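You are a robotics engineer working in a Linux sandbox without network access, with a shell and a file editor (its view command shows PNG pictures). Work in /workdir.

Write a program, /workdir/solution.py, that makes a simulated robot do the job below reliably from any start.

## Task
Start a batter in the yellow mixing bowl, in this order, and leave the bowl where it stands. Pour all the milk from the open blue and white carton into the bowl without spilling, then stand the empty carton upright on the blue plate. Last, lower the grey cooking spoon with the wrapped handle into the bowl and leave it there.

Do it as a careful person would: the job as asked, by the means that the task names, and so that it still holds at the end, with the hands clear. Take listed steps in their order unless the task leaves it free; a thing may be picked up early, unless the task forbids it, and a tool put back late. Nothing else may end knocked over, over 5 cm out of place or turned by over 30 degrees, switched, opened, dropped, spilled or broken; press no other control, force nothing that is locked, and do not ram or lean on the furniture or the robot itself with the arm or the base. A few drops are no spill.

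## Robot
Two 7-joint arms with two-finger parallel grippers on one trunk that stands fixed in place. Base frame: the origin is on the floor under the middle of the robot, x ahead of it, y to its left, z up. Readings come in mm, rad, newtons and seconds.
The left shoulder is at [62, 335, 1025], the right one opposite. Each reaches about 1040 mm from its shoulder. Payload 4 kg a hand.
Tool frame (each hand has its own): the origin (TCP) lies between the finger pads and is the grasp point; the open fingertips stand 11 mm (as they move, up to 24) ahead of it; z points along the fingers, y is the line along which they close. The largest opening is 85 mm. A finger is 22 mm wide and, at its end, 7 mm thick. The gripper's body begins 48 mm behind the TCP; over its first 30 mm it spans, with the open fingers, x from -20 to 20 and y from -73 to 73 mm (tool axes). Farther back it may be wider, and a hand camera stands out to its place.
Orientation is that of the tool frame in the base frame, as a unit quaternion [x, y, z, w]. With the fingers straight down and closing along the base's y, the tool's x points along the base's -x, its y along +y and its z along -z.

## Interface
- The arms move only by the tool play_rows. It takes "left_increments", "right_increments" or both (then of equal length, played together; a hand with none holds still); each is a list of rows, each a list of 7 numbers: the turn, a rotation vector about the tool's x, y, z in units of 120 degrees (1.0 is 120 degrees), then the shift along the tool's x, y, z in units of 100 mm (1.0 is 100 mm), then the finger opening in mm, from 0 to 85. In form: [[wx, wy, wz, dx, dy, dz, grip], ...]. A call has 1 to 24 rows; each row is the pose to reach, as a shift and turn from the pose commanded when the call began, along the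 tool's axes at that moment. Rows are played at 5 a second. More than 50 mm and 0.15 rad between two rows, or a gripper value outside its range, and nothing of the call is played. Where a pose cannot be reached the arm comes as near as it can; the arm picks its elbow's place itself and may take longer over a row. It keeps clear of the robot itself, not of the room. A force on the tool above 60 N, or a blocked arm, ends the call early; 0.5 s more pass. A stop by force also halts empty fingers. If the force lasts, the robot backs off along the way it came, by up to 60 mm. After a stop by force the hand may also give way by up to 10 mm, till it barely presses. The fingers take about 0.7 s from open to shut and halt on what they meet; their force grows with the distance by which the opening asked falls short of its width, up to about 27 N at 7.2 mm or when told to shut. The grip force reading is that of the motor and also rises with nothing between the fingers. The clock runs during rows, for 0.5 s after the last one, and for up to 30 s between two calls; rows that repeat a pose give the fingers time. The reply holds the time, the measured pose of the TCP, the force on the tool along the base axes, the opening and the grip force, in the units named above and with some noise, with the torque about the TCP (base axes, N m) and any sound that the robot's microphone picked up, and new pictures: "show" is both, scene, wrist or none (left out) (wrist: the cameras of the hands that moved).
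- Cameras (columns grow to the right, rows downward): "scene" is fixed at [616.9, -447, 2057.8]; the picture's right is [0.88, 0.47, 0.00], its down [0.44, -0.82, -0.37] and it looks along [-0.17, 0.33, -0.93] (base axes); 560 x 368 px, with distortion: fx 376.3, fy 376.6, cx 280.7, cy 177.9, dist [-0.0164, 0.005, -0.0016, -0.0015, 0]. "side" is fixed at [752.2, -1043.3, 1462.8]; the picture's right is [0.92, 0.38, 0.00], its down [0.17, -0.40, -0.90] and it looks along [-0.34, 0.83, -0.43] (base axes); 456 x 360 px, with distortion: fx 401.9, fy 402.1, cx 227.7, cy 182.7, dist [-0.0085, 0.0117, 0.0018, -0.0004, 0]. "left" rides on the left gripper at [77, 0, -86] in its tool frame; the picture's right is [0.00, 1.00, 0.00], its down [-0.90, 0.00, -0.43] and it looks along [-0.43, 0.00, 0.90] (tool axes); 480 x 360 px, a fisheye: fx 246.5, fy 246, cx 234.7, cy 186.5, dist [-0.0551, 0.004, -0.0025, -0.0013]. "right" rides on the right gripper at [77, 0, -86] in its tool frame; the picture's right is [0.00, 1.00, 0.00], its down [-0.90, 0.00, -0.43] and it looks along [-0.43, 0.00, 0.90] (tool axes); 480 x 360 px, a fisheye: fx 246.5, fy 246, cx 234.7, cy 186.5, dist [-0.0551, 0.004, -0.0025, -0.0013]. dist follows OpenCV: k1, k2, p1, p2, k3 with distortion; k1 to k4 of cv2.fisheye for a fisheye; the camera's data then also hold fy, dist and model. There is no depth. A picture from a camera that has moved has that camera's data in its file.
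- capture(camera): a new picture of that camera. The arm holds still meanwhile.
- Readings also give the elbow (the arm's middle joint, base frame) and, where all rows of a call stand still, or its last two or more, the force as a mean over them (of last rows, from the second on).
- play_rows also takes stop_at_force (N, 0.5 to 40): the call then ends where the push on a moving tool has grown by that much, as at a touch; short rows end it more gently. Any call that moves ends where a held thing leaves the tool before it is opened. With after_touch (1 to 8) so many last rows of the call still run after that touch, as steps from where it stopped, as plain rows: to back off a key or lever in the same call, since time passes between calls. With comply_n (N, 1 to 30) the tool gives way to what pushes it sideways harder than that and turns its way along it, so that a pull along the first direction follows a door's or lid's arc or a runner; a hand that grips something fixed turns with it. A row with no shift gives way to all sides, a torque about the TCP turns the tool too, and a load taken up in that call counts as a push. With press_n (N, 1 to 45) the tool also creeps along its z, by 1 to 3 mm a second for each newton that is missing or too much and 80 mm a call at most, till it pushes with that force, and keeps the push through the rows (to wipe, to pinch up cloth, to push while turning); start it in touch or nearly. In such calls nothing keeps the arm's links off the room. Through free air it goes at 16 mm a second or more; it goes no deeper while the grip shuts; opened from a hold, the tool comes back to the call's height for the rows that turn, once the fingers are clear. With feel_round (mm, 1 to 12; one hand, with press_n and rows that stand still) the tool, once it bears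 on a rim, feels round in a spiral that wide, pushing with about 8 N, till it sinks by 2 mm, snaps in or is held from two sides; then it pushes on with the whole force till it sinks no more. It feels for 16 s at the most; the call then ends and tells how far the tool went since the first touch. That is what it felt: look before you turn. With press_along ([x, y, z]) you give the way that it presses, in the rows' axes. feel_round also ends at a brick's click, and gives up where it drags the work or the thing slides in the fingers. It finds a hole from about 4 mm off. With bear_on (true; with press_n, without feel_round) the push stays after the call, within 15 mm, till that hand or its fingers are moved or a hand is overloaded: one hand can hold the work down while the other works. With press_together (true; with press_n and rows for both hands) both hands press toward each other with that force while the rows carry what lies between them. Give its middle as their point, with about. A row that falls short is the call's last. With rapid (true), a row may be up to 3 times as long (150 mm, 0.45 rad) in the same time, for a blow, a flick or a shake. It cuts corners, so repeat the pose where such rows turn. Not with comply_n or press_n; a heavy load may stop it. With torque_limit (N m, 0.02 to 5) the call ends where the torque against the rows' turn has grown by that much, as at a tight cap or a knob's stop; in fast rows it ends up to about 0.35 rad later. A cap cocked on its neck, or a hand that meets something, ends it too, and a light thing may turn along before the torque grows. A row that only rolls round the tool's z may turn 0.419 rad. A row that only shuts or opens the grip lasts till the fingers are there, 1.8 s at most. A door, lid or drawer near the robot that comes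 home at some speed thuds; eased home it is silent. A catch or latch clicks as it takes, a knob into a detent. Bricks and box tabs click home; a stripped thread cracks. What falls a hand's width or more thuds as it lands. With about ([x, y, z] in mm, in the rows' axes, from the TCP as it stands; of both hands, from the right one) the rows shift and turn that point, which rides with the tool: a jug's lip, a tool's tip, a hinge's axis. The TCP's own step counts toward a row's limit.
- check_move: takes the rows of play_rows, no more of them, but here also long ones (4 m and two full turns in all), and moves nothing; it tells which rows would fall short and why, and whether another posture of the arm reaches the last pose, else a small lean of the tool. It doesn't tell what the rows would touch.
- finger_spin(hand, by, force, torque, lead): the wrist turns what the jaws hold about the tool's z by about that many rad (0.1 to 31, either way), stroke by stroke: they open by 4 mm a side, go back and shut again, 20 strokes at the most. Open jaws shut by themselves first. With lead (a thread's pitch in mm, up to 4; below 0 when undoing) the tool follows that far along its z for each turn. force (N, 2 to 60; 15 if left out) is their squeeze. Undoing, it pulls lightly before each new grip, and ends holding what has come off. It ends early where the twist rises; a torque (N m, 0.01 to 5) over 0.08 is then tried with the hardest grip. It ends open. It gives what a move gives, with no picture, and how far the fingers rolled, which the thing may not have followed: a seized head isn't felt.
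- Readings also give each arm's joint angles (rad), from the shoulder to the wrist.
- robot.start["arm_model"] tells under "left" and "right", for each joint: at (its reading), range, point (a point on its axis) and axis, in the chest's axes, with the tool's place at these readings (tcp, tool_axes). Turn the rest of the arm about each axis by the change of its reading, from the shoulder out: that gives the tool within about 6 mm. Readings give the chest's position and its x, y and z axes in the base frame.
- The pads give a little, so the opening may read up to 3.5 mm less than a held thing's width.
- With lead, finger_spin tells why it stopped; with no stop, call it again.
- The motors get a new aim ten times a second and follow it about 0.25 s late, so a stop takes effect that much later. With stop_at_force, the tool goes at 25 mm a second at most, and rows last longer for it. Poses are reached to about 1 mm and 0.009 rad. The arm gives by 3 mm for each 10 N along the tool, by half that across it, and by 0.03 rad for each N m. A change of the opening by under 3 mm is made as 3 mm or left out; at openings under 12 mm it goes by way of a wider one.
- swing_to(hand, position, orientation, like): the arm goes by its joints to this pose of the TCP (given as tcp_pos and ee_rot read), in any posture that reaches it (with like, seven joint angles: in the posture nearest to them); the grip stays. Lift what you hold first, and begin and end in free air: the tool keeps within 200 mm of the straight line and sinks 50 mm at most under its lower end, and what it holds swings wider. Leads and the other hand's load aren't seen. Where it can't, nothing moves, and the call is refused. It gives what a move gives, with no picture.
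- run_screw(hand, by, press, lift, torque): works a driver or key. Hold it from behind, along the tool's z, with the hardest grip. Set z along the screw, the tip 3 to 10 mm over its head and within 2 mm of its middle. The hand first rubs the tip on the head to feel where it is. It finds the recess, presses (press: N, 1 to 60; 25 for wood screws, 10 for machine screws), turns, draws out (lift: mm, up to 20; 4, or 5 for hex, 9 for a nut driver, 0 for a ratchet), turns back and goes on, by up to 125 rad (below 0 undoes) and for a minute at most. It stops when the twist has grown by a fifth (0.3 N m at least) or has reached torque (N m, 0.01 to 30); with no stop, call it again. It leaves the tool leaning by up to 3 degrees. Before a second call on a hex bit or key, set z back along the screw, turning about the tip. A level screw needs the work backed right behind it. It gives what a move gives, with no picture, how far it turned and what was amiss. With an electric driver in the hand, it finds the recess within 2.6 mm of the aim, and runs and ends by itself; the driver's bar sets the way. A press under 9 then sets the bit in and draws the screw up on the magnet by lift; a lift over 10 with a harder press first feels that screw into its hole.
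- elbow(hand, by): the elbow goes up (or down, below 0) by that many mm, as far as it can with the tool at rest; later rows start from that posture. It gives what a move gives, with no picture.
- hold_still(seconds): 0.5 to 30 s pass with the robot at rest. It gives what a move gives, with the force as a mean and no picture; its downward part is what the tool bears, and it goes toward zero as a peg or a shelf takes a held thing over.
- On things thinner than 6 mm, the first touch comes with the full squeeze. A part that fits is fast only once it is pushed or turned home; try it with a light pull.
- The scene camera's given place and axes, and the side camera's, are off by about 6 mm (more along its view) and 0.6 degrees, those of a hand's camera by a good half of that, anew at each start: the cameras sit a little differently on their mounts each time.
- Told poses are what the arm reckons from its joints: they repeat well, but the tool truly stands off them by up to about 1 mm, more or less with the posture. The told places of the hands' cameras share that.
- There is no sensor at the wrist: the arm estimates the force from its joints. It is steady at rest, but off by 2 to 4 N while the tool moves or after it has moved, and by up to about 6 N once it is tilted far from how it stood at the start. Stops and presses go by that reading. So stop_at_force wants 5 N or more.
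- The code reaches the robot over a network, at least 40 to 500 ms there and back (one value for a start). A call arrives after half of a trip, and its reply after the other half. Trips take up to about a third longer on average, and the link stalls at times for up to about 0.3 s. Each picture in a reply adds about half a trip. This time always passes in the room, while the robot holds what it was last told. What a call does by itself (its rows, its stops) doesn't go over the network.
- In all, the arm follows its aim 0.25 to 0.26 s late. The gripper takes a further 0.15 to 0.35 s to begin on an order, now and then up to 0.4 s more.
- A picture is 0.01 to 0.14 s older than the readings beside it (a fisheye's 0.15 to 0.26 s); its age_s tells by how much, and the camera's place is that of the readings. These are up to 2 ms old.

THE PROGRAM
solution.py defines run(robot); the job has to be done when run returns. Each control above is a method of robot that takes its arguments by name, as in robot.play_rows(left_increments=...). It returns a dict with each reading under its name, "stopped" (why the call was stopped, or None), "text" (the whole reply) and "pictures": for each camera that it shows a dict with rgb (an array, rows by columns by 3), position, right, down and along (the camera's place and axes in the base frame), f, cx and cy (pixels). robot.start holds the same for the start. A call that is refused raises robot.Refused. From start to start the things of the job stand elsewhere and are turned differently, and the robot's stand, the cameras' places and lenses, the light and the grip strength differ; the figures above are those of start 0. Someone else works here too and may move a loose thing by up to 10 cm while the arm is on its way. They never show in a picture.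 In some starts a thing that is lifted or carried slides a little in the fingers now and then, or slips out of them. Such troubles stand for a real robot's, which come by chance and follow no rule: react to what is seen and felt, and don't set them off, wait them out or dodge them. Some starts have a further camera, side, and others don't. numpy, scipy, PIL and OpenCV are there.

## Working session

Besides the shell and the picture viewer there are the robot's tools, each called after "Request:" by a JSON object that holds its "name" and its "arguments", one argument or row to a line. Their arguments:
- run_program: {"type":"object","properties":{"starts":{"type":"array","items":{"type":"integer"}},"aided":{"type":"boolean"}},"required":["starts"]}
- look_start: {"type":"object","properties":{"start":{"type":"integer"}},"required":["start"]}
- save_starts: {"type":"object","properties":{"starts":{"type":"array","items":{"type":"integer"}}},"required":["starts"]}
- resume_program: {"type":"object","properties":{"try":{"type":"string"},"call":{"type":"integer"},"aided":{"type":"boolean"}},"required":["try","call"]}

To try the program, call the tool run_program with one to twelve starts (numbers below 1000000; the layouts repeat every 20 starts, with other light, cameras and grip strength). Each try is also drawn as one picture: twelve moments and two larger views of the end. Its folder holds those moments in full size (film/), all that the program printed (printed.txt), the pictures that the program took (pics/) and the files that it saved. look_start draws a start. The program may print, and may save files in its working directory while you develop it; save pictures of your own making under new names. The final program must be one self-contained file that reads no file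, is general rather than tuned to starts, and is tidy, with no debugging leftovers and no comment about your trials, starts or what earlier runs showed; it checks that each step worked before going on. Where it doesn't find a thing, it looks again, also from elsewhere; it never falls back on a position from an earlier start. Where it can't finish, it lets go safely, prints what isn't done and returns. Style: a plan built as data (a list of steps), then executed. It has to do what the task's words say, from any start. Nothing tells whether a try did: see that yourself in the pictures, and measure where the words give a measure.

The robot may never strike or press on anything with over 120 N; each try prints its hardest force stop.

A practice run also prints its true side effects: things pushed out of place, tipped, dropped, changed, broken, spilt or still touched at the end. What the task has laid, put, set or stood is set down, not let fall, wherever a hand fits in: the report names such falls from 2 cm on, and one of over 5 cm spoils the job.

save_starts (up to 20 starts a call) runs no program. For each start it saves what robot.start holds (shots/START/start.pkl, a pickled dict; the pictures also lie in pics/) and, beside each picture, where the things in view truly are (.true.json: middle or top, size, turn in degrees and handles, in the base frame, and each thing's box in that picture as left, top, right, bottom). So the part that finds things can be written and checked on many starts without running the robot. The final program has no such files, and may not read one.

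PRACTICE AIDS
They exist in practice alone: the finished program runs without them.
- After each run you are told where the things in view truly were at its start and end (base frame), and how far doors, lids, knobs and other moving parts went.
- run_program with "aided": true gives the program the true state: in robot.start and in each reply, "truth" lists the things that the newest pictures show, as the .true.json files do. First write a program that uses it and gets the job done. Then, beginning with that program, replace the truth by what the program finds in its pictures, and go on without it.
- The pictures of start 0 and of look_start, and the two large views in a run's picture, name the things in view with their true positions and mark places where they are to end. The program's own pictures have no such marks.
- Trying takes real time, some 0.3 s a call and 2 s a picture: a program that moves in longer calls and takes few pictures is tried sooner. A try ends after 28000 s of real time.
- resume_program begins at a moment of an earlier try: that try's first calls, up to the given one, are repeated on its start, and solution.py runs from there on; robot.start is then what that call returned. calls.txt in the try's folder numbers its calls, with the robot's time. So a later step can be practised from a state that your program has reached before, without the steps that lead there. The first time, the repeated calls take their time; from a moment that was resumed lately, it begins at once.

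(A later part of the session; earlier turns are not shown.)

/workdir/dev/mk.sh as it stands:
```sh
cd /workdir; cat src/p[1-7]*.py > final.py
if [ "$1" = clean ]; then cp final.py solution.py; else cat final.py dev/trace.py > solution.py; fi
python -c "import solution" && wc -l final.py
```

```bash
cd /workdir; cat dev/trace.py dev/drop.py dev/resume.py dev/inject.py dev/ed.py; cat dev/pr.sh
```

```text
# ======== development only: records what the program sees ========
import pickle, sys, time as _time
_LOG, _K, _S = [], {}, {'t': 0.0, 'kitchen': None}
import builtins
_OUT = open('trace.txt', 'w')
def _p(*a): builtins.print(*a, file=_OUT, flush=True)
def print(*a): builtins.print(*a); _p(*a)
np.set_printoptions(precision=1, suppress=True, linewidth=200)
def _who(depth=2):
    f = sys._getframe(depth); names = []
    while f and len(names) < 8:
        n = f.f_code.co_name
        if n in ('carry_out', 'works'): break
        if not n.startswith('<') and not n.startswith('_') and n not in ('play', 'follow', 'move', 'view'): names.append(n)
        f = f.f_back
    return '/'.join(names[::-1])
class _Robot:
    def __init__(s, r): s._r = r; s.start = r.start; s.Refused = r.Refused; s._note(r.start)
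    def _note(s, r):
        _S['t'] = r.get('time', _S['t'])
        th = {t['name'].split()[-1]: t for t in r.get('truth', []) or [] if t['name'] in ('blue milk carton', 'yellow mixing bowl', 'side plate', 'grey cooking spoon')}
        th = {k: t for k, t in th.items() if k in ('carton', 'bowl', 'plate', 'spoon')}
        held = [a.held.name for a in _S['kitchen'].arms if a.held] if _S['kitchen'] else []
        for k, t in th.items():
            if k in _K and k not in held and np.linalg.norm(np.subtract(t['centre'], _K[k]['centre'])) > 3:
                _p('      TRUTH moved', k, _K[k]['centre'], _K[k]['yaw'], '->', t['centre'], t['yaw'], t['tilt'])
            _K[k] = t
        return th
    def capture(s, camera):
        r = s._r.capture(camera=camera); th = s._note(r); k = _S['kitchen']
        p = dict(r['pictures'][camera]); p['rgb'] = cv2.imencode('.png', p['rgb'])[1]
        arm = k.right if camera == 'right' else k.left
        _LOG.append(dict(tag=_who(), cam=camera, pic=p, truth=th, T=arm.tool, w=arm.width, hand=arm.name, mount=arm.mount, t=_S['t'],
                         tools=[a.tool for a in k.arms], held=[(a.held.name, a.load) for a in k.arms if a.held], seen={t.name: f for t, f in k.seen.items()}))
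        _S['cam'] = camera
        return r
    def check_move(s, **kw):
        r = s._r.check_move(**kw)
        if 'every row is in reach' not in r['text']: _p('      no reach', _who(), r['text'][:90].replace('\n', ' '))
        return r
    def __getattr__(s, name):
        def call(**kw):
            r = getattr(s._r, name)(**kw); s._note(r)
            h = kw.get('hand') or ('left' if 'left_increments' in kw else 'right' if 'right_increments' in kw else 'left' if _S['kitchen'].poured else 'right')
            _p(f"{_S['t']:6.1f} {_who()} {name[:5]} {h[0]} {np.round(r[h + '_tcp_pos']).astype(int)} w{r[h + '_grip_width']} F{r[h + '_ft_force']}", ('STOP ' + r['stopped'][:60]) if r['stopped'] else '', 'el', np.round(r[h + '_elbow']).astype(int), np.array(r[h + '_joint angles']), [l for l in r['text'].split('\n') if 'sound' in l or 'heard' in l] or '')
            return r
        return call
_fit, _search, _run, _init, _floor = fit, search, run, Kitchen.__init__, floor_lightness
def _report(kind, name, F, q):
    o = ''
    if F is not None:
        c = apply(F, (0, 0, {'carton': 98.3, 'spoon': 18, 'bowl': 56.4, 'plate': 10}[name]))
        o = f'{c} yaw {yaw_of(F):.0f} lean {lean_of(F):.1f} pitch {-np.degrees(np.arcsin(F[2,0])):.0f}'
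        if name in _K and _LOG and name in _LOG[-1]['truth']: o += f" ERR {c - _K[name]['centre']} true yaw {_K[name]['yaw']} tilt {_K[name]['tilt']}"
    if _LOG: _LOG[-1].setdefault('fits', []).append((name, F, q))
    _p(f"       #{len(_LOG) - 1} {_who(3)} {_S.get('cam')} {kind} {name} q{q:.2f} {o}")
def fit(view, shape, *a, **k):
    F, q = _fit(view, shape, *a, **k)
    if not _S.get('searching') and shape is not finger_shape: _report('fit', shape.__name__[:-6], F, q)
    return F, q
def search(view, thing, *a):
    _S['searching'] = True; F, q = _search(view, thing, *a); _S['searching'] = False
    _report('search', thing.name, F, q); return F, q
_any = fit_any_side_up
def fit_any_side_up(view, *a, **k):
    _S['searching'] = True; F, q = _any(view, *a, **k); _S['searching'] = False
    _report('anyside', 'spoon', F, q); return F, q
def floor_lightness(k):
    v = _floor(k); _p('       floor', round(float(v), 1), 'level', round(k.level, 1), 'scene error', k.scene_error); return v
def _kinit(s, robot): _init(s, robot); _S['kitchen'] = s
Kitchen.__init__ = _kinit
def run(robot):
    try: _run(_Robot(robot))
    finally: pickle.dump(_LOG, open('log.pkl', 'wb'))

# ======== development only: lets the spoon go somewhere on the way ========
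def _dropping(kitchen):
    if not _S.get('dropped'):
        _S['dropped'] = True
        arm = kitchen.left
        bowl = kitchen.locate(BOWL) @ turn(Z, -90)
        a, b = (bowl @ dipped(arm, *stage) @ arm.grip for stage in DIPPING)
        path = line(arm.tool, a, 22, 4) + line(a, b, 22, 4)
        rng = np.random.default_rng(int(kitchen.robot.start['pictures']['scene']['rgb'].sum()))
        k = int(rng.integers(1, len(path) - 2))
        print(f'TEST DROP at row {k} of {len(path)}')
        rows = arm.rows(path[:k + 3])['left_increments']
        for r in rows[k - 1:]: r[6] = 70
        arm.reply = arm.robot.play_rows(left_increments=rows)
        arm.set_fingers(0)
    lay_spoon(kitchen)
PLAN[5].action = _dropping

_run2 = run
PLAN[1:4] = []
def run(robot):
    pics = {c: robot.capture(camera=c)["pictures"][c] for c in ("left", "right")}
    st = dict(robot.hold_still(seconds=0.5)); st["pictures"] = pics
    class R:
        start = st; Refused = robot.Refused
        def __getattr__(s, n): return getattr(robot, n)
    _run2(R())

# injected troubles, chosen by the start's bowl/carton layout through the environment-free counter
_survey, _take, _pour = survey, take_carton, pour_milk
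_run3 = run
_MODE = {}
def _survey2(k):
    _survey(k)
    if _MODE['m'] == 'moved':
        for t, d, a in ((CARTON, _MODE['d'], 20), (PLATE, (-70, 60), 0), (SPOON, (70, 40), 15)):
            if t in k.seen: k.seen[t] = shift(*d, 0) @ k.seen[t] @ turn(Z, a)
def _pour2(k):
    if _MODE['m'] == 'moved' and not _MODE.get('done'):
        _MODE['done'] = 1; k.seen[BOWL] = shift(50, -60, 0) @ k.seen[BOWL]
    _pour(k)
PLAN[0].action = _survey2; PLAN[2].action = _pour2
def run(robot):
    x = int(round(robot.start['truth'][0]['centre'][0] + sum(t['centre'][1] for t in robot.start['truth'] if t['name'] == 'blue milk carton')))
    c = [t['centre'] for t in robot.start['truth'] if t['name'] == 'yellow mixing bowl'][0]
    _MODE['m'] = 'blind' if c[1] < -30 else 'moved'
    _MODE['d'] = (60, -70) if c[1] < 0 else (-70, 40)
    builtins.print('MODE', _MODE)
    class R:
        start = robot.start; Refused = robot.Refused
        def capture(s, camera):
            r = robot.capture(camera=camera)
            if camera == 'scene' and _MODE['m'] == 'blind': r['pictures']['scene']['rgb'] = r['pictures']['scene']['rgb'] * 0 + 90
            return r
        def __getattr__(s, n): return getattr(robot, n)
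    _run3(R())
def sub(f,a,b):
    f='/workdir/src/'+f if '/' not in f else f
    s=open(f).read(); assert s.count(a)==1,(f,s.count(a),a); open(f,'w').write(s.replace(a,b))
def between(f,a,b,new):
    f='/workdir/src/'+f if '/' not in f else f
    s=open(f).read(); i=s.index(a); j=s.index(b,i) if b else len(s); open(f,'w').write(s[:i]+new+s[j:])
grep -v '^left_\|^right_\|^chest' ../runs/$1*/printed.txt | sed "s/np.float64//g; s/el \[.*//; s/.name.: .[a-z ]*., //; s/'size': \[[^]]*\], //"
```

```bash
cd /workdir; bash dev/mk.sh; cat dev/drop.py >> solution.py; python -c "import solution"
```

```text
1132 final.py
```

Request:
{"name": "run_program", "arguments": {
  "starts": [105,108,111,112,113,116,102,103],
  "aided": true
}}

```text
start 105: the program ran to its end; ended at 234 s after 166 calls; force stops 0; side effects: none; picture: runs/036_start105/film.png
truly, at the start (base frame, mm): blue milk carton middle [578.0, -424.0, 948.0], turned -100.0 degrees; yellow mixing bowl middle [538.0, -11.0, 906.0], turned 90.0 degrees; side plate middle [886.0, -217.0, 860.0], turned -164.0 degrees; grey cooking spoon middle [588.0, 258.0, 868.0], turned -112.0 degrees
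truly, at the end (base frame, mm): blue milk carton middle [868.0, -216.0, 955.0], turned -146.0 degrees; yellow mixing bowl middle [538.0, -15.0, 906.0], turned 90.0 degrees; side plate middle [886.0, -217.0, 860.0], turned -164.0 degrees; grey cooking spoon middle [539.0, 52.0, 937.0], turned -89.0 degrees; carton cap middle [500.0, -220.0, 857.0], turned 90.0 degrees
truly, parts that move: middle shallow island drawer slides from 0 (shut) to 430 (open) mm: 0 at the start, 0 to 0 on the way, 0 at the end; left shallow island drawer slides from 0 (shut) to 430 (open) mm: 0 at the start, 0 to 0 on the way, 0 at the end
TEST DROP at row 8 of 14
Trying to lower the spoon into the bowl: the spoon slipped out of the fingers.
The milk and the spoon are in the bowl, and the carton stands on the plate.

start 108: the program ran to its end; ended at 254 s after 161 calls; force stops 0; side effects: none; picture: runs/036_start108/film.png
truly, at the start (base frame, mm): blue milk carton middle [753.0, -359.0, 948.0], turned -98.0 degrees; yellow mixing bowl middle [538.0, 39.0, 906.0], turned 90.0 degrees; side plate middle [874.0, 54.0, 860.0], turned -149.0 degrees; grey cooking spoon middle [588.0, 308.0, 868.0], turned -112.0 degrees
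truly, at the end (base frame, mm): blue milk carton middle [878.0, 56.0, 955.0], turned -40.0 degrees; yellow mixing bowl middle [538.0, 36.0, 906.0], turned 90.0 degrees; side plate middle [874.0, 54.0, 860.0], turned -149.0 degrees; grey cooking spoon middle [539.0, 103.0, 937.0], turned -89.0 degrees; carton cap middle [500.0, -170.0, 857.0], turned 90.0 degrees
truly, parts that move: middle shallow island drawer slides from 0 (shut) to 430 (open) mm: 0 at the start, 0 to 0 on the way, 0 at the end; left shallow island drawer slides from 0 (shut) to 430 (open) mm: 0 at the start, 0 to 0 on the way, 0 at the end
TEST DROP at row 4 of 14
Trying to lower the spoon into the bowl: the spoon slipped out of the fingers.
The milk and the spoon are in the bowl, and the carton stands on the plate.

start 111: the program ran to its end; ended at 223 s after 158 calls; force stops 0; side effects: none; picture: runs/036_start111/film.png
truly, at the start (base frame, mm): blue milk carton middle [531.0, -502.0, 948.0], turned -114.0 degrees; yellow mixing bowl middle [538.0, -11.0, 906.0], turned 90.0 degrees; side plate middle [878.0, -377.0, 860.0], turned -35.0 degrees; grey cooking spoon middle [588.0, 258.0, 868.0], turned -112.0 degrees; carton cap middle [500.0, -220.0, 857.0], turned 90.0 degrees
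truly, at the end (base frame, mm): blue milk carton middle [883.0, -385.0, 955.0], turned -157.0 degrees; yellow mixing bowl middle [538.0, -11.0, 906.0], turned 90.0 degrees; side plate middle [878.0, -377.0, 860.0], turned -35.0 degrees; grey cooking spoon middle [538.0, 48.0, 950.0], turned -90.0 degrees; carton cap middle [500.0, -220.0, 857.0], turned 90.0 degrees
truly, parts that move: middle shallow island drawer slides from 0 (shut) to 430 (open) mm: 0 at the start, 0 to 0 on the way, 0 at the end; left shallow island drawer slides from 0 (shut) to 430 (open) mm: 0 at the start, 0 to 0 on the way, 0 at the end
TEST DROP at row 2 of 14
Trying to lower the spoon into the bowl: the spoon slipped out of the fingers.
The milk and the spoon are in the bowl, and the carton stands on the plate.

start 112: the program ran to its end; ended at 270 s after 161 calls; force stops 0; side effects: cooking spoon was dropped, not set down; grey cooking spoon was let fall 11 cm into its place; picture: runs/036_start112/film.png
truly, at the start (base frame, mm): blue milk carton middle [653.0, -302.0, 948.0], turned -113.0 degrees; yellow mixing bowl middle [588.0, 39.0, 906.0], turned 90.0 degrees; side plate middle [953.0, -93.0, 860.0], turned -54.0 degrees; grey cooking spoon middle [638.0, 308.0, 868.0], turned -112.0 degrees
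truly, at the end (base frame, mm): blue milk carton middle [956.0, -91.0, 955.0], turned -141.0 degrees; yellow mixing bowl middle [588.0, 36.0, 906.0], turned 90.0 degrees; side plate middle [953.0, -93.0, 860.0], turned -54.0 degrees; grey cooking spoon middle [587.0, 102.0, 935.0], turned -90.0 degrees; carton cap middle [550.0, -170.0, 857.0], turned 90.0 degrees
truly, parts that move: middle shallow island drawer slides from 0 (shut) to 430 (open) mm: 0 at the start, 0 to 0 on the way, 0 at the end; left shallow island drawer slides from 0 (shut) to 430 (open) mm: 0 at the start, 0 to 0 on the way, 0 at the end
TEST DROP at row 10 of 14
Trying to lower the spoon into the bowl: the spoon slipped out of the fingers.
The milk and the spoon are in the bowl, and the carton stands on the plate.

start 113: the program ran to its end; ended at 244 s after 166 calls; force stops 0; side effects: none; picture: runs/036_start113/film.png
truly, at the start (base frame, mm): blue milk carton middle [808.0, -428.0, 948.0], turned 10.0 degrees; yellow mixing bowl middle [538.0, -61.0, 906.0], turned 90.0 degrees; side plate middle [826.0, -90.0, 860.0], turned -152.0 degrees; grey cooking spoon middle [588.0, 208.0, 868.0], turned -112.0 degrees; carton cap middle [500.0, -270.0, 857.0], turned 90.0 degrees
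truly, at the end (base frame, mm): blue milk carton middle [827.0, -89.0, 955.0], turned 53.0 degrees; yellow mixing bowl middle [538.0, -63.0, 906.0], turned 90.0 degrees; side plate middle [826.0, -90.0, 860.0], turned -153.0 degrees; grey cooking spoon middle [538.0, 3.0, 935.0], turned -91.0 degrees; carton cap middle [500.0, -270.0, 857.0], turned 90.0 degrees
truly, parts that move: middle shallow island drawer slides from 0 (shut) to 430 (open) mm: 0 at the start, 0 to 0 on the way, 0 at the end; left shallow island drawer slides from 0 (shut) to 430 (open) mm: 0 at the start, 0 to 0 on the way, 0 at the end
TEST DROP at row 8 of 14
Trying to lower the spoon into the bowl: the spoon slipped out of the fingers.
Trying to lower the spoon into the bowl: the spoon cannot be made out from close by.
The milk and the spoon are in the bowl, and the carton stands on the plate.

start 116: the program ran to its end; ended at 407 s after 237 calls; force stops 0; side effects: cooking spoon on the floor; cooking spoon was dropped, not set down; picture: runs/036_start116/film.png
truly, at the start (base frame, mm): blue milk carton middle [681.0, -305.0, 948.0], turned -59.0 degrees; yellow mixing bowl middle [488.0, -61.0, 906.0], turned 90.0 degrees; side plate middle [889.0, -64.0, 860.0], turned -97.0 degrees; grey cooking spoon middle [538.0, 208.0, 868.0], turned -112.0 degrees
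truly, at the end (base frame, mm): blue milk carton middle [891.0, -62.0, 955.0], turned -47.0 degrees; yellow mixing bowl middle [488.0, -61.0, 906.0], turned 90.0 degrees; side plate middle [889.0, -64.0, 860.0], turned -97.0 degrees; grey cooking spoon middle [-93.0, 588.0, 18.0], turned 81.0 degrees; carton cap middle [450.0, -270.0, 857.0], turned 90.0 degrees
truly, parts that move: middle shallow island drawer slides from 0 (shut) to 430 (open) mm: 0 at the start, 0 to 0 on the way, 0 at the end; left shallow island drawer slides from 0 (shut) to 430 (open) mm: 0 at the start, 0 to 0 on the way, 0 at the end
Trying to take the carton: the carton slipped out of the fingers.
Trying to take the carton: the carton is not where it was.
TEST DROP at row 4 of 14
Trying to lower the spoon into the bowl: the spoon slipped out of the fingers.
Trying to lower the spoon into the bowl: the spoon is nowhere to be seen.
Trying to lower the spoon into the bowl: the spoon is nowhere to be seen.
Trying to lower the spoon into the bowl: the spoon is nowhere to be seen.
Trying to lower the spoon into the bowl: the spoon is nowhere to be seen.
Trying to lower the spoon into the bowl: the spoon is nowhere to be seen.
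Not done: lower the spoon into the bowl.

start 102: the program ran to its end; ended at 397 s after 292 calls; force stops 0; side effects: cooking spoon was dropped, not set down; grey cooking spoon was let fall 10 cm into its place; picture: runs/036_start102/film.png
truly, at the start (base frame, mm): blue milk carton middle [590.0, -504.0, 948.0], turned -120.0 degrees; yellow mixing bowl middle [538.0, -61.0, 906.0], turned 90.0 degrees; side plate middle [895.0, -421.0, 860.0], turned 35.0 degrees; grey cooking spoon middle [588.0, 208.0, 868.0], turned -112.0 degrees
truly, at the end (base frame, mm): blue milk carton middle [892.0, -417.0, 955.0], turned -160.0 degrees; yellow mixing bowl middle [538.0, -62.0, 906.0], turned 90.0 degrees; side plate middle [895.0, -421.0, 860.0], turned 35.0 degrees; grey cooking spoon middle [537.0, 4.0, 935.0], turned -91.0 degrees; carton cap middle [500.0, -270.0, 857.0], turned 90.0 degrees
truly, parts that move: middle shallow island drawer slides from 0 (shut) to 430 (open) mm: 0 at the start, 0 to 0 on the way, 0 at the end; left shallow island drawer slides from 0 (shut) to 430 (open) mm: 0 at the start, 0 to 0 on the way, 0 at the end
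Trying to take the carton: the carton cannot be made out in the fingers.
Trying to take the carton: the carton is not where it was.
TEST DROP at row 11 of 14
Trying to lower the spoon into the bowl: the spoon slipped out of the fingers.
Trying to lower the spoon into the bowl: the spoon slid in the fingers.
Trying to lower the spoon into the bowl: the spoon slid in the fingers.
Trying to lower the spoon into the bowl: the spoon slid in the fingers.
Trying to lower the spoon into the bowl: the spoon does not lie still.
Trying to lower the spoon into the bowl: it found no way there; nothing moved.
Not done: lower the spoon into the bowl.

start 103: the program ran to its end; ended at 283 s after 219 calls; force stops 0; side effects: none; picture: runs/036_start103/film.png
truly, at the start (base frame, mm): blue milk carton middle [830.0, -247.0, 948.0], turned -36.0 degrees; yellow mixing bowl middle [538.0, -11.0, 906.0], turned 90.0 degrees; side plate middle [847.0, 8.0, 860.0], turned -39.0 degrees; grey cooking spoon middle [588.0, 258.0, 868.0], turned -112.0 degrees; carton cap middle [500.0, -220.0, 857.0], turned 90.0 degrees
truly, at the end (base frame, mm): blue milk carton middle [848.0, 12.0, 955.0], turned -28.0 degrees; yellow mixing bowl middle [535.0, -15.0, 906.0], turned 89.0 degrees; side plate middle [847.0, 8.0, 860.0], turned -39.0 degrees; grey cooking spoon middle [526.0, 50.0, 947.0], turned -100.0 degrees; carton cap middle [500.0, -220.0, 857.0], turned 90.0 degrees
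truly, parts that move: middle shallow island drawer slides from 0 (shut) to 430 (open) mm: 0 at the start, 0 to 0 on the way, 0 at the end; left shallow island drawer slides from 0 (shut) to 430 (open) mm: 0 at the start, 0 to 0 on the way, 0 at the end
Trying to take the spoon: the spoon slid in the fingers.
Trying to take the spoon: the spoon slipped out of the fingers.
TEST DROP at row 3 of 15
Trying to lower the spoon into the bowl: the spoon slipped out of the fingers.
The milk and the spoon are in the bowl, and the carton stands on the plate.
```

```bash
cd /workdir; grep -n "" runs/036_start102/trace.txt | sed 's/ el \[.*//' | awk -F: '$1>0' | grep -n -i "TEST DROP" ; sed 's/ el \[.*//' runs/036_start102/trace.txt | awk '/TEST DROP/{f=1} f' | cut -c1-200 | head -220
```

```text
138:138:TEST DROP at row 11 of 14
TEST DROP at row 11 of 14
 196.6  play_ l [ 537  117 1059] w69.8 F[-0.7, 1.9, 2.0] 
 198.1 set_fingers play_ l [ 537  117 1059] w0.0 F[-0.7, 1.0, 1.4] 
Trying to lower the spoon into the bowl: the spoon slipped out of the fingers.
 199.3 clear_hand/let_go/set_fingers play_ l [ 537  117 1059] w6.1 F[-0.6, 1.0, 1.5] 
 200.9 clear_hand/let_go/set_fingers play_ l [ 537  117 1059] w64.8 F[-0.6, 0.9, 1.4] 
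 203.1 clear_hand/let_go play_ l [ 535   89 1138] w64.8 F[1.6, 0.3, 0.7] 
 205.2 clear_hand/withdraw play_ l [ 534   90 1160] w64.8 F[-1.0, 1.3, -0.8] 
 206.5 clear_hand/go_home play_ l [ 534   91 1164] w85.0 F[-1.2, -0.8, -0.1] 
 211.9 clear_hand/go_home/swing swing l [ 480  250 1220] w85.0 F[1.3, -2.1, -1.2] 
 212.7 clear_hand/go_home play_ r [ 600 -400 1220] w85.3 F[-0.2, -1.3, -1.4] 
 213.4 clear_hand/go_home/swing swing r [ 600 -400 1220] w85.3 F[-0.4, -1.1, -1.6] 
       #49 take_spoon/locate/glance left fit bowl q0.79 [536.5 -59.2 906.1] yaw 0 lean 0.0 pitch -0 ERR [-1.5  1.8  0.1] true yaw 90.0 tilt 0
 215.7 take_spoon/look_over_spoon/travel play_ l [ 643  258 1075] w85.0 F[0.2, 0.3, 0.8] 
       #50 take_spoon/look_over_spoon left anyside spoon q0.12 [651.3 207.3 866.6] yaw -84 lean 149.6 pitch 4 ERR [121.3  83.3 -72.4] true yaw -117.0 tilt 36
       #51 take_spoon/look_over_spoon/recall/find/spot left search spoon q0.36 [517.5 154.2 867.7] yaw -135 lean 0.0 pitch -0 ERR [-12.5  30.2 -71.3] true yaw -117.0 tilt 36
       #51 take_spoon/look_over_spoon/recall/find/spot/search_fallen/best_of left anyside spoon q0.41 [515.2 155.6 867.6] yaw -133 lean 15.0 pitch -0 ERR [-14.8  31.6 -71.4] true yaw -117.0 tilt 36
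       #51 take_spoon/look_over_spoon/recall/find/spot/search_fallen/best_of left anyside spoon q0.32 [560.2  46.7 874.7] yaw -166 lean 75.2 pitch -4 ERR [ 30.2 -77.3 -64.3] true yaw -117.0 tilt 36
       #51 take_spoon/look_over_spoon/recall/find/spot/search_fallen/best_of left anyside spoon q0.41 [387.3 -72.2 868.1] yaw -132 lean 164.4 pitch 4 ERR [-142.7 -196.2  -70.9] true yaw -117.0 tilt 36
       #51 take_spoon/look_over_spoon/recall/find/spot/search_fallen/best_of left anyside spoon q0.77 [528.6 124.4 938.5] yaw -118 lean 37.2 pitch -29 ERR [-1.4  0.4 -0.5] true yaw -117.0 tilt 36
 224.0 take_spoon/look_over_spoon/travel play_ l [ 603  261 1092] w85.0 F[3.0, -1.4, 1.4] 
       #52 take_spoon/look_over_spoon left anyside spoon q0.77 [528.9 127.  936.9] yaw -118 lean 146.2 pitch -32 ERR [-1.1  3.  -2.1] true yaw -117.0 tilt 36
      no reach take_spoon/grasp/choose/reaches left hand would fall short: row 1 (row 1: joint 6 at its end (1 is at the shoulder); short
 226.0 take_spoon/grasp play_ l [ 566  285 1077] w85.0 F[0.7, -0.7, 0.5] 
       #53 take_spoon/grasp/glance left fit spoon q0.52 [530.6 122.  934.2] yaw -118 lean 152.1 pitch -26 ERR [ 0.6 -2.  -4.8] true yaw -117.0 tilt 36
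 231.2 take_spoon/grasp play_ l [582 257 970] w64.8 F[1.3, -0.1, 0.4] 
       #54 take_spoon/grasp/glance left fit spoon q0.56 [530.6 120.5 933.1] yaw -116 lean 153.9 pitch -24 ERR [ 0.6 -3.5 -5.9] true yaw -117.0 tilt 36
 234.2 take_spoon/grasp play_ l [577 228 920] w64.8 F[2.4, 1.2, -0.5] 
       #55 take_spoon/grasp/glance left fit spoon q0.56 [531.5 124.1 940.8] yaw -116 lean 150.9 pitch -27 ERR [1.5 0.1 1.8] true yaw -117.0 tilt 36
 236.0 take_spoon/grasp play_ l [576 218 896] w64.8 F[1.3, -0.4, 0.5] 
 237.9 take_spoon/grasp/set_fingers play_ l [576 218 896] w36.0 F[1.2, -0.4, 0.6] 
       #56 take_spoon/grasp/check_grip left fit spoon q0.58 [530.4 126.6 949.1] yaw -117 lean 151.1 pitch -28 ERR [ 0.4  3.6 10.1] true yaw -117.0 tilt 36
 239.0 take_spoon/lift play_ l [576 220 902] w36.0 F[2.1, -1.4, 0.1] 
       #57 take_spoon/lift/check_grip left fit spoon q0.76 [528.4 126.4 952.1] yaw -118 lean 157.8 pitch -21 ERR [-0.6  1.4  9.1] true yaw -117.0 tilt 33
 240.3 take_spoon/lift play_ l [575 216 896] w36.0 F[2.7, -0.1, 4.7] 
       #58 take_spoon/lift/check_grip left fit spoon q0.81 [528.5 121.5 946.9] yaw -117 lean 156.8 pitch -22 ERR [-0.5  1.5  6.9] true yaw -116.0 tilt 32
Trying to lower the spoon into the bowl: the spoon slid in the fingers.
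 241.4 clear_hand/set_down play_ l [576 217 896] w36.0 F[1.8, 1.0, 21.8] 
 242.7 clear_hand/set_down play_ l [575 217 896] w36.0 F[0.7, 2.4, 2.6] STOP stopped in row 4 (left hand): the force on the tool changed 
 244.1 clear_hand/set_down play_ l [574 217 896] w36.0 F[1.9, 0.9, 0.9] STOP stopped in row 4 (left hand): the force on the tool changed 
 245.2 clear_hand/set_down/let_go/set_fingers play_ l [573 216 896] w42.5 F[2.8, 0.8, 0.1] 
 246.4 clear_hand/set_down/let_go/set_fingers play_ l [574 216 895] w65.5 F[2.9, 0.2, 2.1] 
 248.6 clear_hand/set_down/let_go play_ l [599 274 952] w65.5 F[2.6, 0.1, 1.3] 
 250.4 clear_hand/withdraw play_ l [ 599  274 1072] w65.5 F[1.1, 1.4, -0.7] 
 251.7 clear_hand/go_home play_ l [ 598  274 1118] w85.3 F[3.1, -0.6, -0.1] 
 255.2 clear_hand/go_home/swing swing l [ 480  250 1220] w85.3 F[1.0, -1.3, -0.4] 
 256.0 clear_hand/go_home play_ r [ 600 -400 1220] w85.3 F[-0.2, 0.9, -1.2] 
 256.8 clear_hand/go_home/swing swing r [ 600 -400 1220] w85.3 F[-0.2, 0.9, -1.2] 
       #59 take_spoon/locate/glance left fit bowl q0.81 [536.8 -59.1 906.1] yaw 0 lean 0.0 pitch -0 ERR [-1.2  1.9  0.1] true yaw 90.0 tilt 0
 259.2 take_spoon/look_over_spoon/travel play_ l [ 597  256 1095] w85.3 F[0.2, 0.0, 1.9] 
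       #60 take_spoon/look_over_spoon left anyside spoon q0.76 [525.  122.8 939.2] yaw -117 lean 145.5 pitch -34 ERR [-2.   4.8 -0.8] true yaw -115.0 tilt 32
 260.8 take_spoon/grasp play_ l [ 599  271 1073] w85.3 F[1.9, -1.9, 1.1] 
       #61 take_spoon/grasp/glance left fit spoon q0.60 [524.7 117.8 935.3] yaw -116 lean 148.6 pitch -31 ERR [-2.3 -0.2 -4.7] true yaw -115.0 tilt 32
 266.3 take_spoon/grasp play_ l [590 250 956] w65.2 F[0.2, 0.0, 0.6] 
       #62 take_spoon/grasp/glance left fit spoon q0.67 [521.4 114.  928.8] yaw -117 lean 154.9 pitch -25 ERR [ -5.6  -4.  -11.2] true yaw -115.0 tilt 32
 269.3 take_spoon/grasp play_ l [574 219 911] w65.2 F[2.0, 0.7, 1.7] 
       #63 take_spoon/grasp/glance left fit spoon q0.59 [524.  119.6 939.4] yaw -117 lean 152.9 pitch -27 ERR [-3.   1.6 -0.6] true yaw -115.0 tilt 32
 270.9 take_spoon/grasp play_ l [571 213 890] w65.2 F[1.5, 0.4, 1.4] 
 272.8 take_spoon/grasp/set_fingers play_ l [571 213 890] w36.0 F[0.9, -0.8, -0.1] 
       #64 take_spoon/grasp/check_grip left fit spoon q0.60 [524.1 121.9 946.7] yaw -118 lean 152.0 pitch -28 ERR [-2.9  3.9  6.7] true yaw -115.0 tilt 32
 273.9 take_spoon/lift play_ l [571 214 896] w36.0 F[3.0, -1.3, -0.3] 
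       #65 take_spoon/lift/check_grip left fit spoon q0.73 [527.7 126.8 966. ] yaw -116 lean 146.8 pitch -33 ERR [ 0.7  8.8 21. ] true yaw -115.0 tilt 31
Trying to lower the spoon into the bowl: the spoon slid in the fingers.
 275.0 clear_hand/set_down play_ l [573 215 907] w36.0 F[2.0, -1.1, 2.3] 
 277.9 clear_hand/set_down play_ l [572 215 889] w36.0 F[-0.3, 1.5, 1.4] STOP stopped in row 11 (left hand): the force on the tool changed
 279.3 clear_hand/set_down play_ l [572 215 889] w36.0 F[0.0, 1.3, 2.2] STOP stopped in row 4 (left hand): the force on the tool changed 
 280.4 clear_hand/set_down/let_go/set_fingers play_ l [572 215 889] w42.5 F[0.2, 0.8, 1.6] 
 281.6 clear_hand/set_down/let_go/set_fingers play_ l [572 215 889] w65.2 F[0.2, 0.9, 1.6] 
 283.8 clear_hand/set_down/let_go play_ l [595 251 963] w65.2 F[0.3, 0.0, -0.5] 
 285.8 clear_hand/withdraw play_ l [ 596  251 1083] w65.2 F[0.1, 0.0, 0.1] 
 287.2 clear_hand/go_home play_ l [ 595  251 1116] w85.3 F[2.2, 1.2, 1.3] 
 290.7 clear_hand/go_home/swing swing l [ 480  250 1220] w85.3 F[2.4, 0.1, 0.6] 
 291.5 clear_hand/go_home play_ r [ 600 -400 1220] w85.3 F[1.5, 0.7, -2.4] 
 292.3 clear_hand/go_home/swing swing r [ 600 -400 1220] w85.3 F[1.5, 0.7, -2.3] 
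       #66 take_spoon/locate/glance left fit bowl q0.78 [535.8 -58.2 906.1] yaw 0 lean 0.0 pitch -0 ERR [-2.2  2.8  0.1] true yaw 90.0 tilt 0
 294.9 take_spoon/look_over_spoon/travel play_ l [ 591  252 1094] w85.3 F[2.0, 0.9, 0.7] 
       #67 take_spoon/look_over_spoon left anyside spoon q0.73 [523.5 129.7 940.6] yaw -119 lean 43.2 pitch -41 ERR [0.5 6.7 1.6] true yaw -118.0 tilt 33
      no reach take_spoon/grasp/choose/reaches left hand would fall short: row 1 (row 1: joint 6 at its end (1 is at the shoulder); short
 296.9 take_spoon/grasp play_ l [ 577  307 1062] w85.3 F[3.2, -0.6, -0.3] 
       #68 take_spoon/grasp/glance left fit spoon q0.50 [526.  137.6 938.9] yaw -121 lean 40.5 pitch -39 ERR [ 3.  14.6 -0.1] true yaw -118.0 tilt 33
 302.3 take_spoon/grasp play_ l [587 275 949] w65.2 F[2.2, -0.5, 2.6] 
       #69 take_spoon/grasp/glance left fit spoon q0.53 [522.8 135.8 937.9] yaw -122 lean 34.8 pitch -32 ERR [-0.2 12.8 -1.1] true yaw -118.0 tilt 33
 305.4 take_spoon/grasp play_ l [580 238 917] w65.2 F[1.0, -0.2, 1.5] 
       #70 take_spoon/grasp/glance left fit spoon q0.59 [524.4 133.3 932.7] yaw -121 lean 31.3 pitch -28 ERR [ 1.4 10.3 -6.3] true yaw -118.0 tilt 33
 307.3 take_spoon/grasp play_ l [577 222 892] w65.2 F[1.3, 0.6, 0.7] 
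 309.1 take_spoon/grasp/set_fingers play_ l [577 222 892] w37.4 F[2.2, 2.0, 3.9] 
       #71 take_spoon/grasp/check_grip left fit spoon q0.62 [526.5 132.  933.3] yaw -121 lean 33.0 pitch -28 ERR [ 2.5 10.  -5.7] true yaw -119.0 tilt 33
 310.5 take_spoon/lift play_ l [578 221 901] w37.4 F[1.7, -0.4, 0.0] 
       #72 take_spoon/lift/check_grip left fit spoon q0.63 [530.4 132.8 947.5] yaw -120 lean 37.1 pitch -32 ERR [ 5.4 11.8 -1.5] true yaw -118.0 tilt 31
Trying to lower the spoon into the bowl: the spoon slid in the fingers.
 311.7 clear_hand/set_down play_ l [581 220 910] w37.4 F[0.6, -0.1, 0.4] 
 314.7 clear_hand/set_down play_ l [580 221 893] w37.1 F[1.7, 2.3, 2.5] STOP stopped in row 12 (left hand): the force on the tool changed
 315.9 clear_hand/set_down/let_go/set_fingers play_ l [580 221 893] w42.8 F[1.7, 1.9, 2.0] 
 317.0 clear_hand/set_down/let_go/set_fingers play_ l [580 221 893] w65.5 F[1.8, 2.0, 2.0] 
 319.2 clear_hand/set_down/let_go play_ l [606 263 962] w65.5 F[1.3, -0.4, -0.3] 
 321.0 clear_hand/withdraw play_ l [ 606  262 1074] w65.5 F[0.6, -1.0, 0.3] 
 322.2 clear_hand/go_home play_ l [ 605  262 1080] w85.3 F[1.7, 0.0, 1.9] 
 325.8 clear_hand/go_home/swing swing l [ 480  249 1220] w85.3 F[1.1, -1.1, 1.1] 
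 326.6 clear_hand/go_home play_ r [ 600 -400 1220] w85.3 F[-0.4, 0.1, -0.2] 
 327.4 clear_hand/go_home/swing swing r [ 600 -400 1220] w85.3 F[-0.4, 0.2, -0.2] 
       #73 take_spoon/locate/glance left fit bowl q0.83 [536.6 -59.3 906.1] yaw 0 lean 0.0 pitch -0 ERR [-1.4  1.7  0.1] true yaw 90.0 tilt 0
 333.7 take_spoon/look_over_spoon/travel play_ l [ 604  262 1088] w85.3 F[0.5, 0.4, 2.0] 
       #74 take_spoon/look_over_spoon left anyside spoon q0.75 [522.6 123.4 941.9] yaw -121 lean 31.6 pitch -28 ERR [-0.4  0.4  2.9] true yaw -120.0 tilt 29
      no reach take_spoon/grasp/choose/reaches left hand would fall short: row 1 (row 1: joint 6 at its end (1 is at the shoulder); short
 335.4 take_spoon/grasp play_ l [ 567  273 1098] w85.3 F[1.3, 0.5, 1.9] 
       #75 take_spoon/grasp/glance left fit spoon q0.78 [522.4 124.5 941.1] yaw -121 lean 32.3 pitch -29 ERR [-0.6  1.5  2.1] true yaw -120.0 tilt 29
 341.2 take_spoon/grasp play_ l [582 260 973] w65.2 F[2.6, 0.3, 0.1] 
       #76 take_spoon/grasp/glance left fit spoon q0.70 [522.5 122.4 937.9] yaw -120 lean 30.8 pitch -27 ERR [-0.5 -0.6 -1.1] true yaw -120.0 tilt 29
 344.3 take_spoon/grasp play_ l [577 228 923] w65.2 F[2.0, 1.0, 0.6] 
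       #77 take_spoon/grasp/glance left fit spoon q0.78 [522.6 120.6 934.5] yaw -120 lean 29.3 pitch -25 ERR [-0.4 -2.4 -4.5] true yaw -120.0 tilt 29
 346.2 take_spoon/grasp play_ l [576 214 896] w65.2 F[1.1, -0.7, -0.2] 
 347.8 take_spoon/grasp/set_fingers play_ l [576 214 897] w35.6 F[1.7, 0.6, 3.5] 
       #78 take_spoon/grasp/check_grip left fit spoon q0.89 [525.2 118.1 933.1] yaw -120 lean 27.2 pitch -25 ERR [ 0.2 -2.9 -5.9] true yaw -121.0 tilt 28
 349.3 take_spoon/lift play_ l [574 215 909] w35.6 F[2.1, -1.3, -1.6] 
       #79 take_spoon/lift/check_grip left fit spoon q0.89 [523.3 119.2 945.6] yaw -121 lean 28.9 pitch -26 ERR [ 1.3 -3.8 -6.4] true yaw -122.0 tilt 29
 350.3 take_spoon/lift play_ l [574 214 912] w35.6 F[1.2, 0.6, -1.0] 
       #80 take_spoon/lift/check_grip left fit spoon q0.89 [523.9 118.6 948.6] yaw -120 lean 28.3 pitch -25 ERR [ 0.9 -3.4 -6.4] true yaw -121.0 tilt 29
 352.0 take_spoon/lift play_ l [573 214 958] w35.6 F[1.9, 0.7, -2.5] 
       #81 take_spoon/lift/check_grip left fit spoon q0.94 [523.2 119.2 996.6] yaw -120 lean 30.4 pitch -26 ERR [ 0.2 -2.8 -4.4] true yaw -121.0 tilt 30
 353.9 take_spoon/lift play_ l [ 574  214 1052] w35.6 F[1.0, 0.0, -2.4] 
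       #82 take_spoon/lift/check_grip left fit spoon q0.94 [ 523.5  119.7 1092.4] yaw -121 lean 29.4 pitch -27 ERR [-0.5 -1.3 -0.6] true yaw -121.0 tilt 29
       #83 lay_spoon/bring/locate/glance left fit bowl q0.81 [537.1 -58.1 906.1] yaw 0 lean 0.0 pitch -0 ERR [-0.9  2.9  0.1] true yaw 90.0 tilt 0
 357.3 lay_spoon/bring play_ l [ 538  156 1105] w35.6 F[-1.0, 1.7, -0.8] 
 358.1 lay_spoon/bring play_ l [ 535  150 1110] w35.6 F[0.2, 0.0, 0.6] 
       #84 lay_spoon/bring/check_grip left fit spoon q0.97 [ 537.2   42.8 1067.7] yaw -90 lean 15.8 pitch 16 ERR [ 0.2  0.8 -1.3] true yaw -90.0 tilt 15
       #85 lay_spoon/bring/locate/glance left fit bowl q0.74 [537.9 -59.4 906.1] yaw 0 lean 0.0 pitch -0 ERR [-0.1  1.6  0.1] true yaw 90.0 tilt 0
 359.8 lay_spoon/bring play_ l [ 536  114 1063] w35.6 F[-1.7, 1.8, 1.9] 
       #86 lay_spoon/bring/check_grip left fit spoon q0.97 [537.7  20.8 995.8] yaw -90 lean 30.0 pitch 30 ERR [-0.3  0.8 -1.2] true yaw -90.0 tilt 29
       #87 lay_spoon/bring/locate/glance left fit bowl q0.88 [537.7 -59.5 906.1] yaw 0 lean 0.0 pitch -0 ERR [-0.3  1.5  0.1] true yaw 90.0 tilt 0
 362.4 lay_spoon play_ l [ 537  114 1011] w35.6 F[0.4, 0.7, 1.7] 
 364.2 lay_spoon play_ l [ 537   99 1002] w35.6 F[-1.5, 3.2, 0.6] 
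 366.2 lay_spoon play_ l [536 103 993] w35.6 F[-0.8, 0.5, 6.0] 
 373.8 lay_spoon/wait hold_ l [536 103 993] w35.6 F[-0.6, 0.6, 6.1] 
      TRUTH moved spoon [538.0, 2.0, 941.0] -90.0 -> [537.0, 4.0, 935.0] -91.0 27
 375.8 lay_spoon/let_go/set_fingers play_ l [536 103 993] w42.1 F[-0.3, -0.6, 1.1] 
 377.1 lay_spoon/let_go/set_fingers play_ l [536 103 993] w64.8 F[-0.4, -0.6, 1.1] 
 379.3 lay_spoon/let_go play_ l [ 529   85 1072] w64.8 F[-0.5, 1.1, -1.0] 
 382.1 lay_spoon/withdraw play_ l [ 530   85 1187] w64.8 F[0.7, -1.1, 1.0] 
 385.2 lay_spoon/travel play_ l [ 394  142 1166] w85.0 F[-0.5, -1.9, -0.9] 
       #88 lay_spoon/check_spoon left fit spoon q0.79 [539.7  -1.9 923.3] yaw -93 lean 22.5 pitch 23 ERR [  2.7  -5.9 -11.7] true yaw -91.0 tilt 27
 386.4 lay_spoon/check_spoon/wait hold_ l [ 394  142 1167] w85.0 F[1.4, -1.0, -1.6] 
Trying to lower the spoon into the bowl: the spoon does not lie still.
 387.5 clear_hand/go_home play_ l [ 395  143 1220] w85.0 F[0.8, -1.0, -2.2] 
 392.4 clear_hand/go_home/swing swing l [ 480  250 1220] w85.0 F[-0.1, -0.8, 0.5] 
 393.2 clear_hand/go_home play_ r [ 600 -400 1220] w85.3 F[1.5, -1.1, 0.0] 
 394.0 clear_hand/go_home/swing swing r [ 600 -400 1220] w85.3 F[1.4, -1.1, 0.0] 
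       #90 take_spoon/locate/glance left fit bowl q0.85 [536.7 -60.7 906.1] yaw 0 lean 0.0 pitch -0 ERR [-1.3  1.3  0.1] true yaw 90.0 tilt 0
      no reach take_spoon/look_over_spoon/travel/reaches left hand would fall short: row 1 (row 1: joint 6 at its end (1 is at the shoulder); short
Trying to lower the spoon into the bowl: it found no way there; nothing moved.
 395.1 clear_hand/go_home play_ l [ 480  250 1220] w85.0 F[-0.2, -0.8, 0.5] 
 395.9 clear_hand/go_home/swing swing l [ 480  250 1220] w85.0 F[-0.1, -0.8, 0.6] 
 396.7 clear_hand/go_home play_ r [ 600 -400 1220] w85.3 F[1.3, -1.1, -0.1] 
 397.4 clear_hand/go_home/swing swing r [ 600 -400 1220] w85.3 F[1.3, -1.0, -0.1] 
Not done: lower the spoon into the bowl.
```

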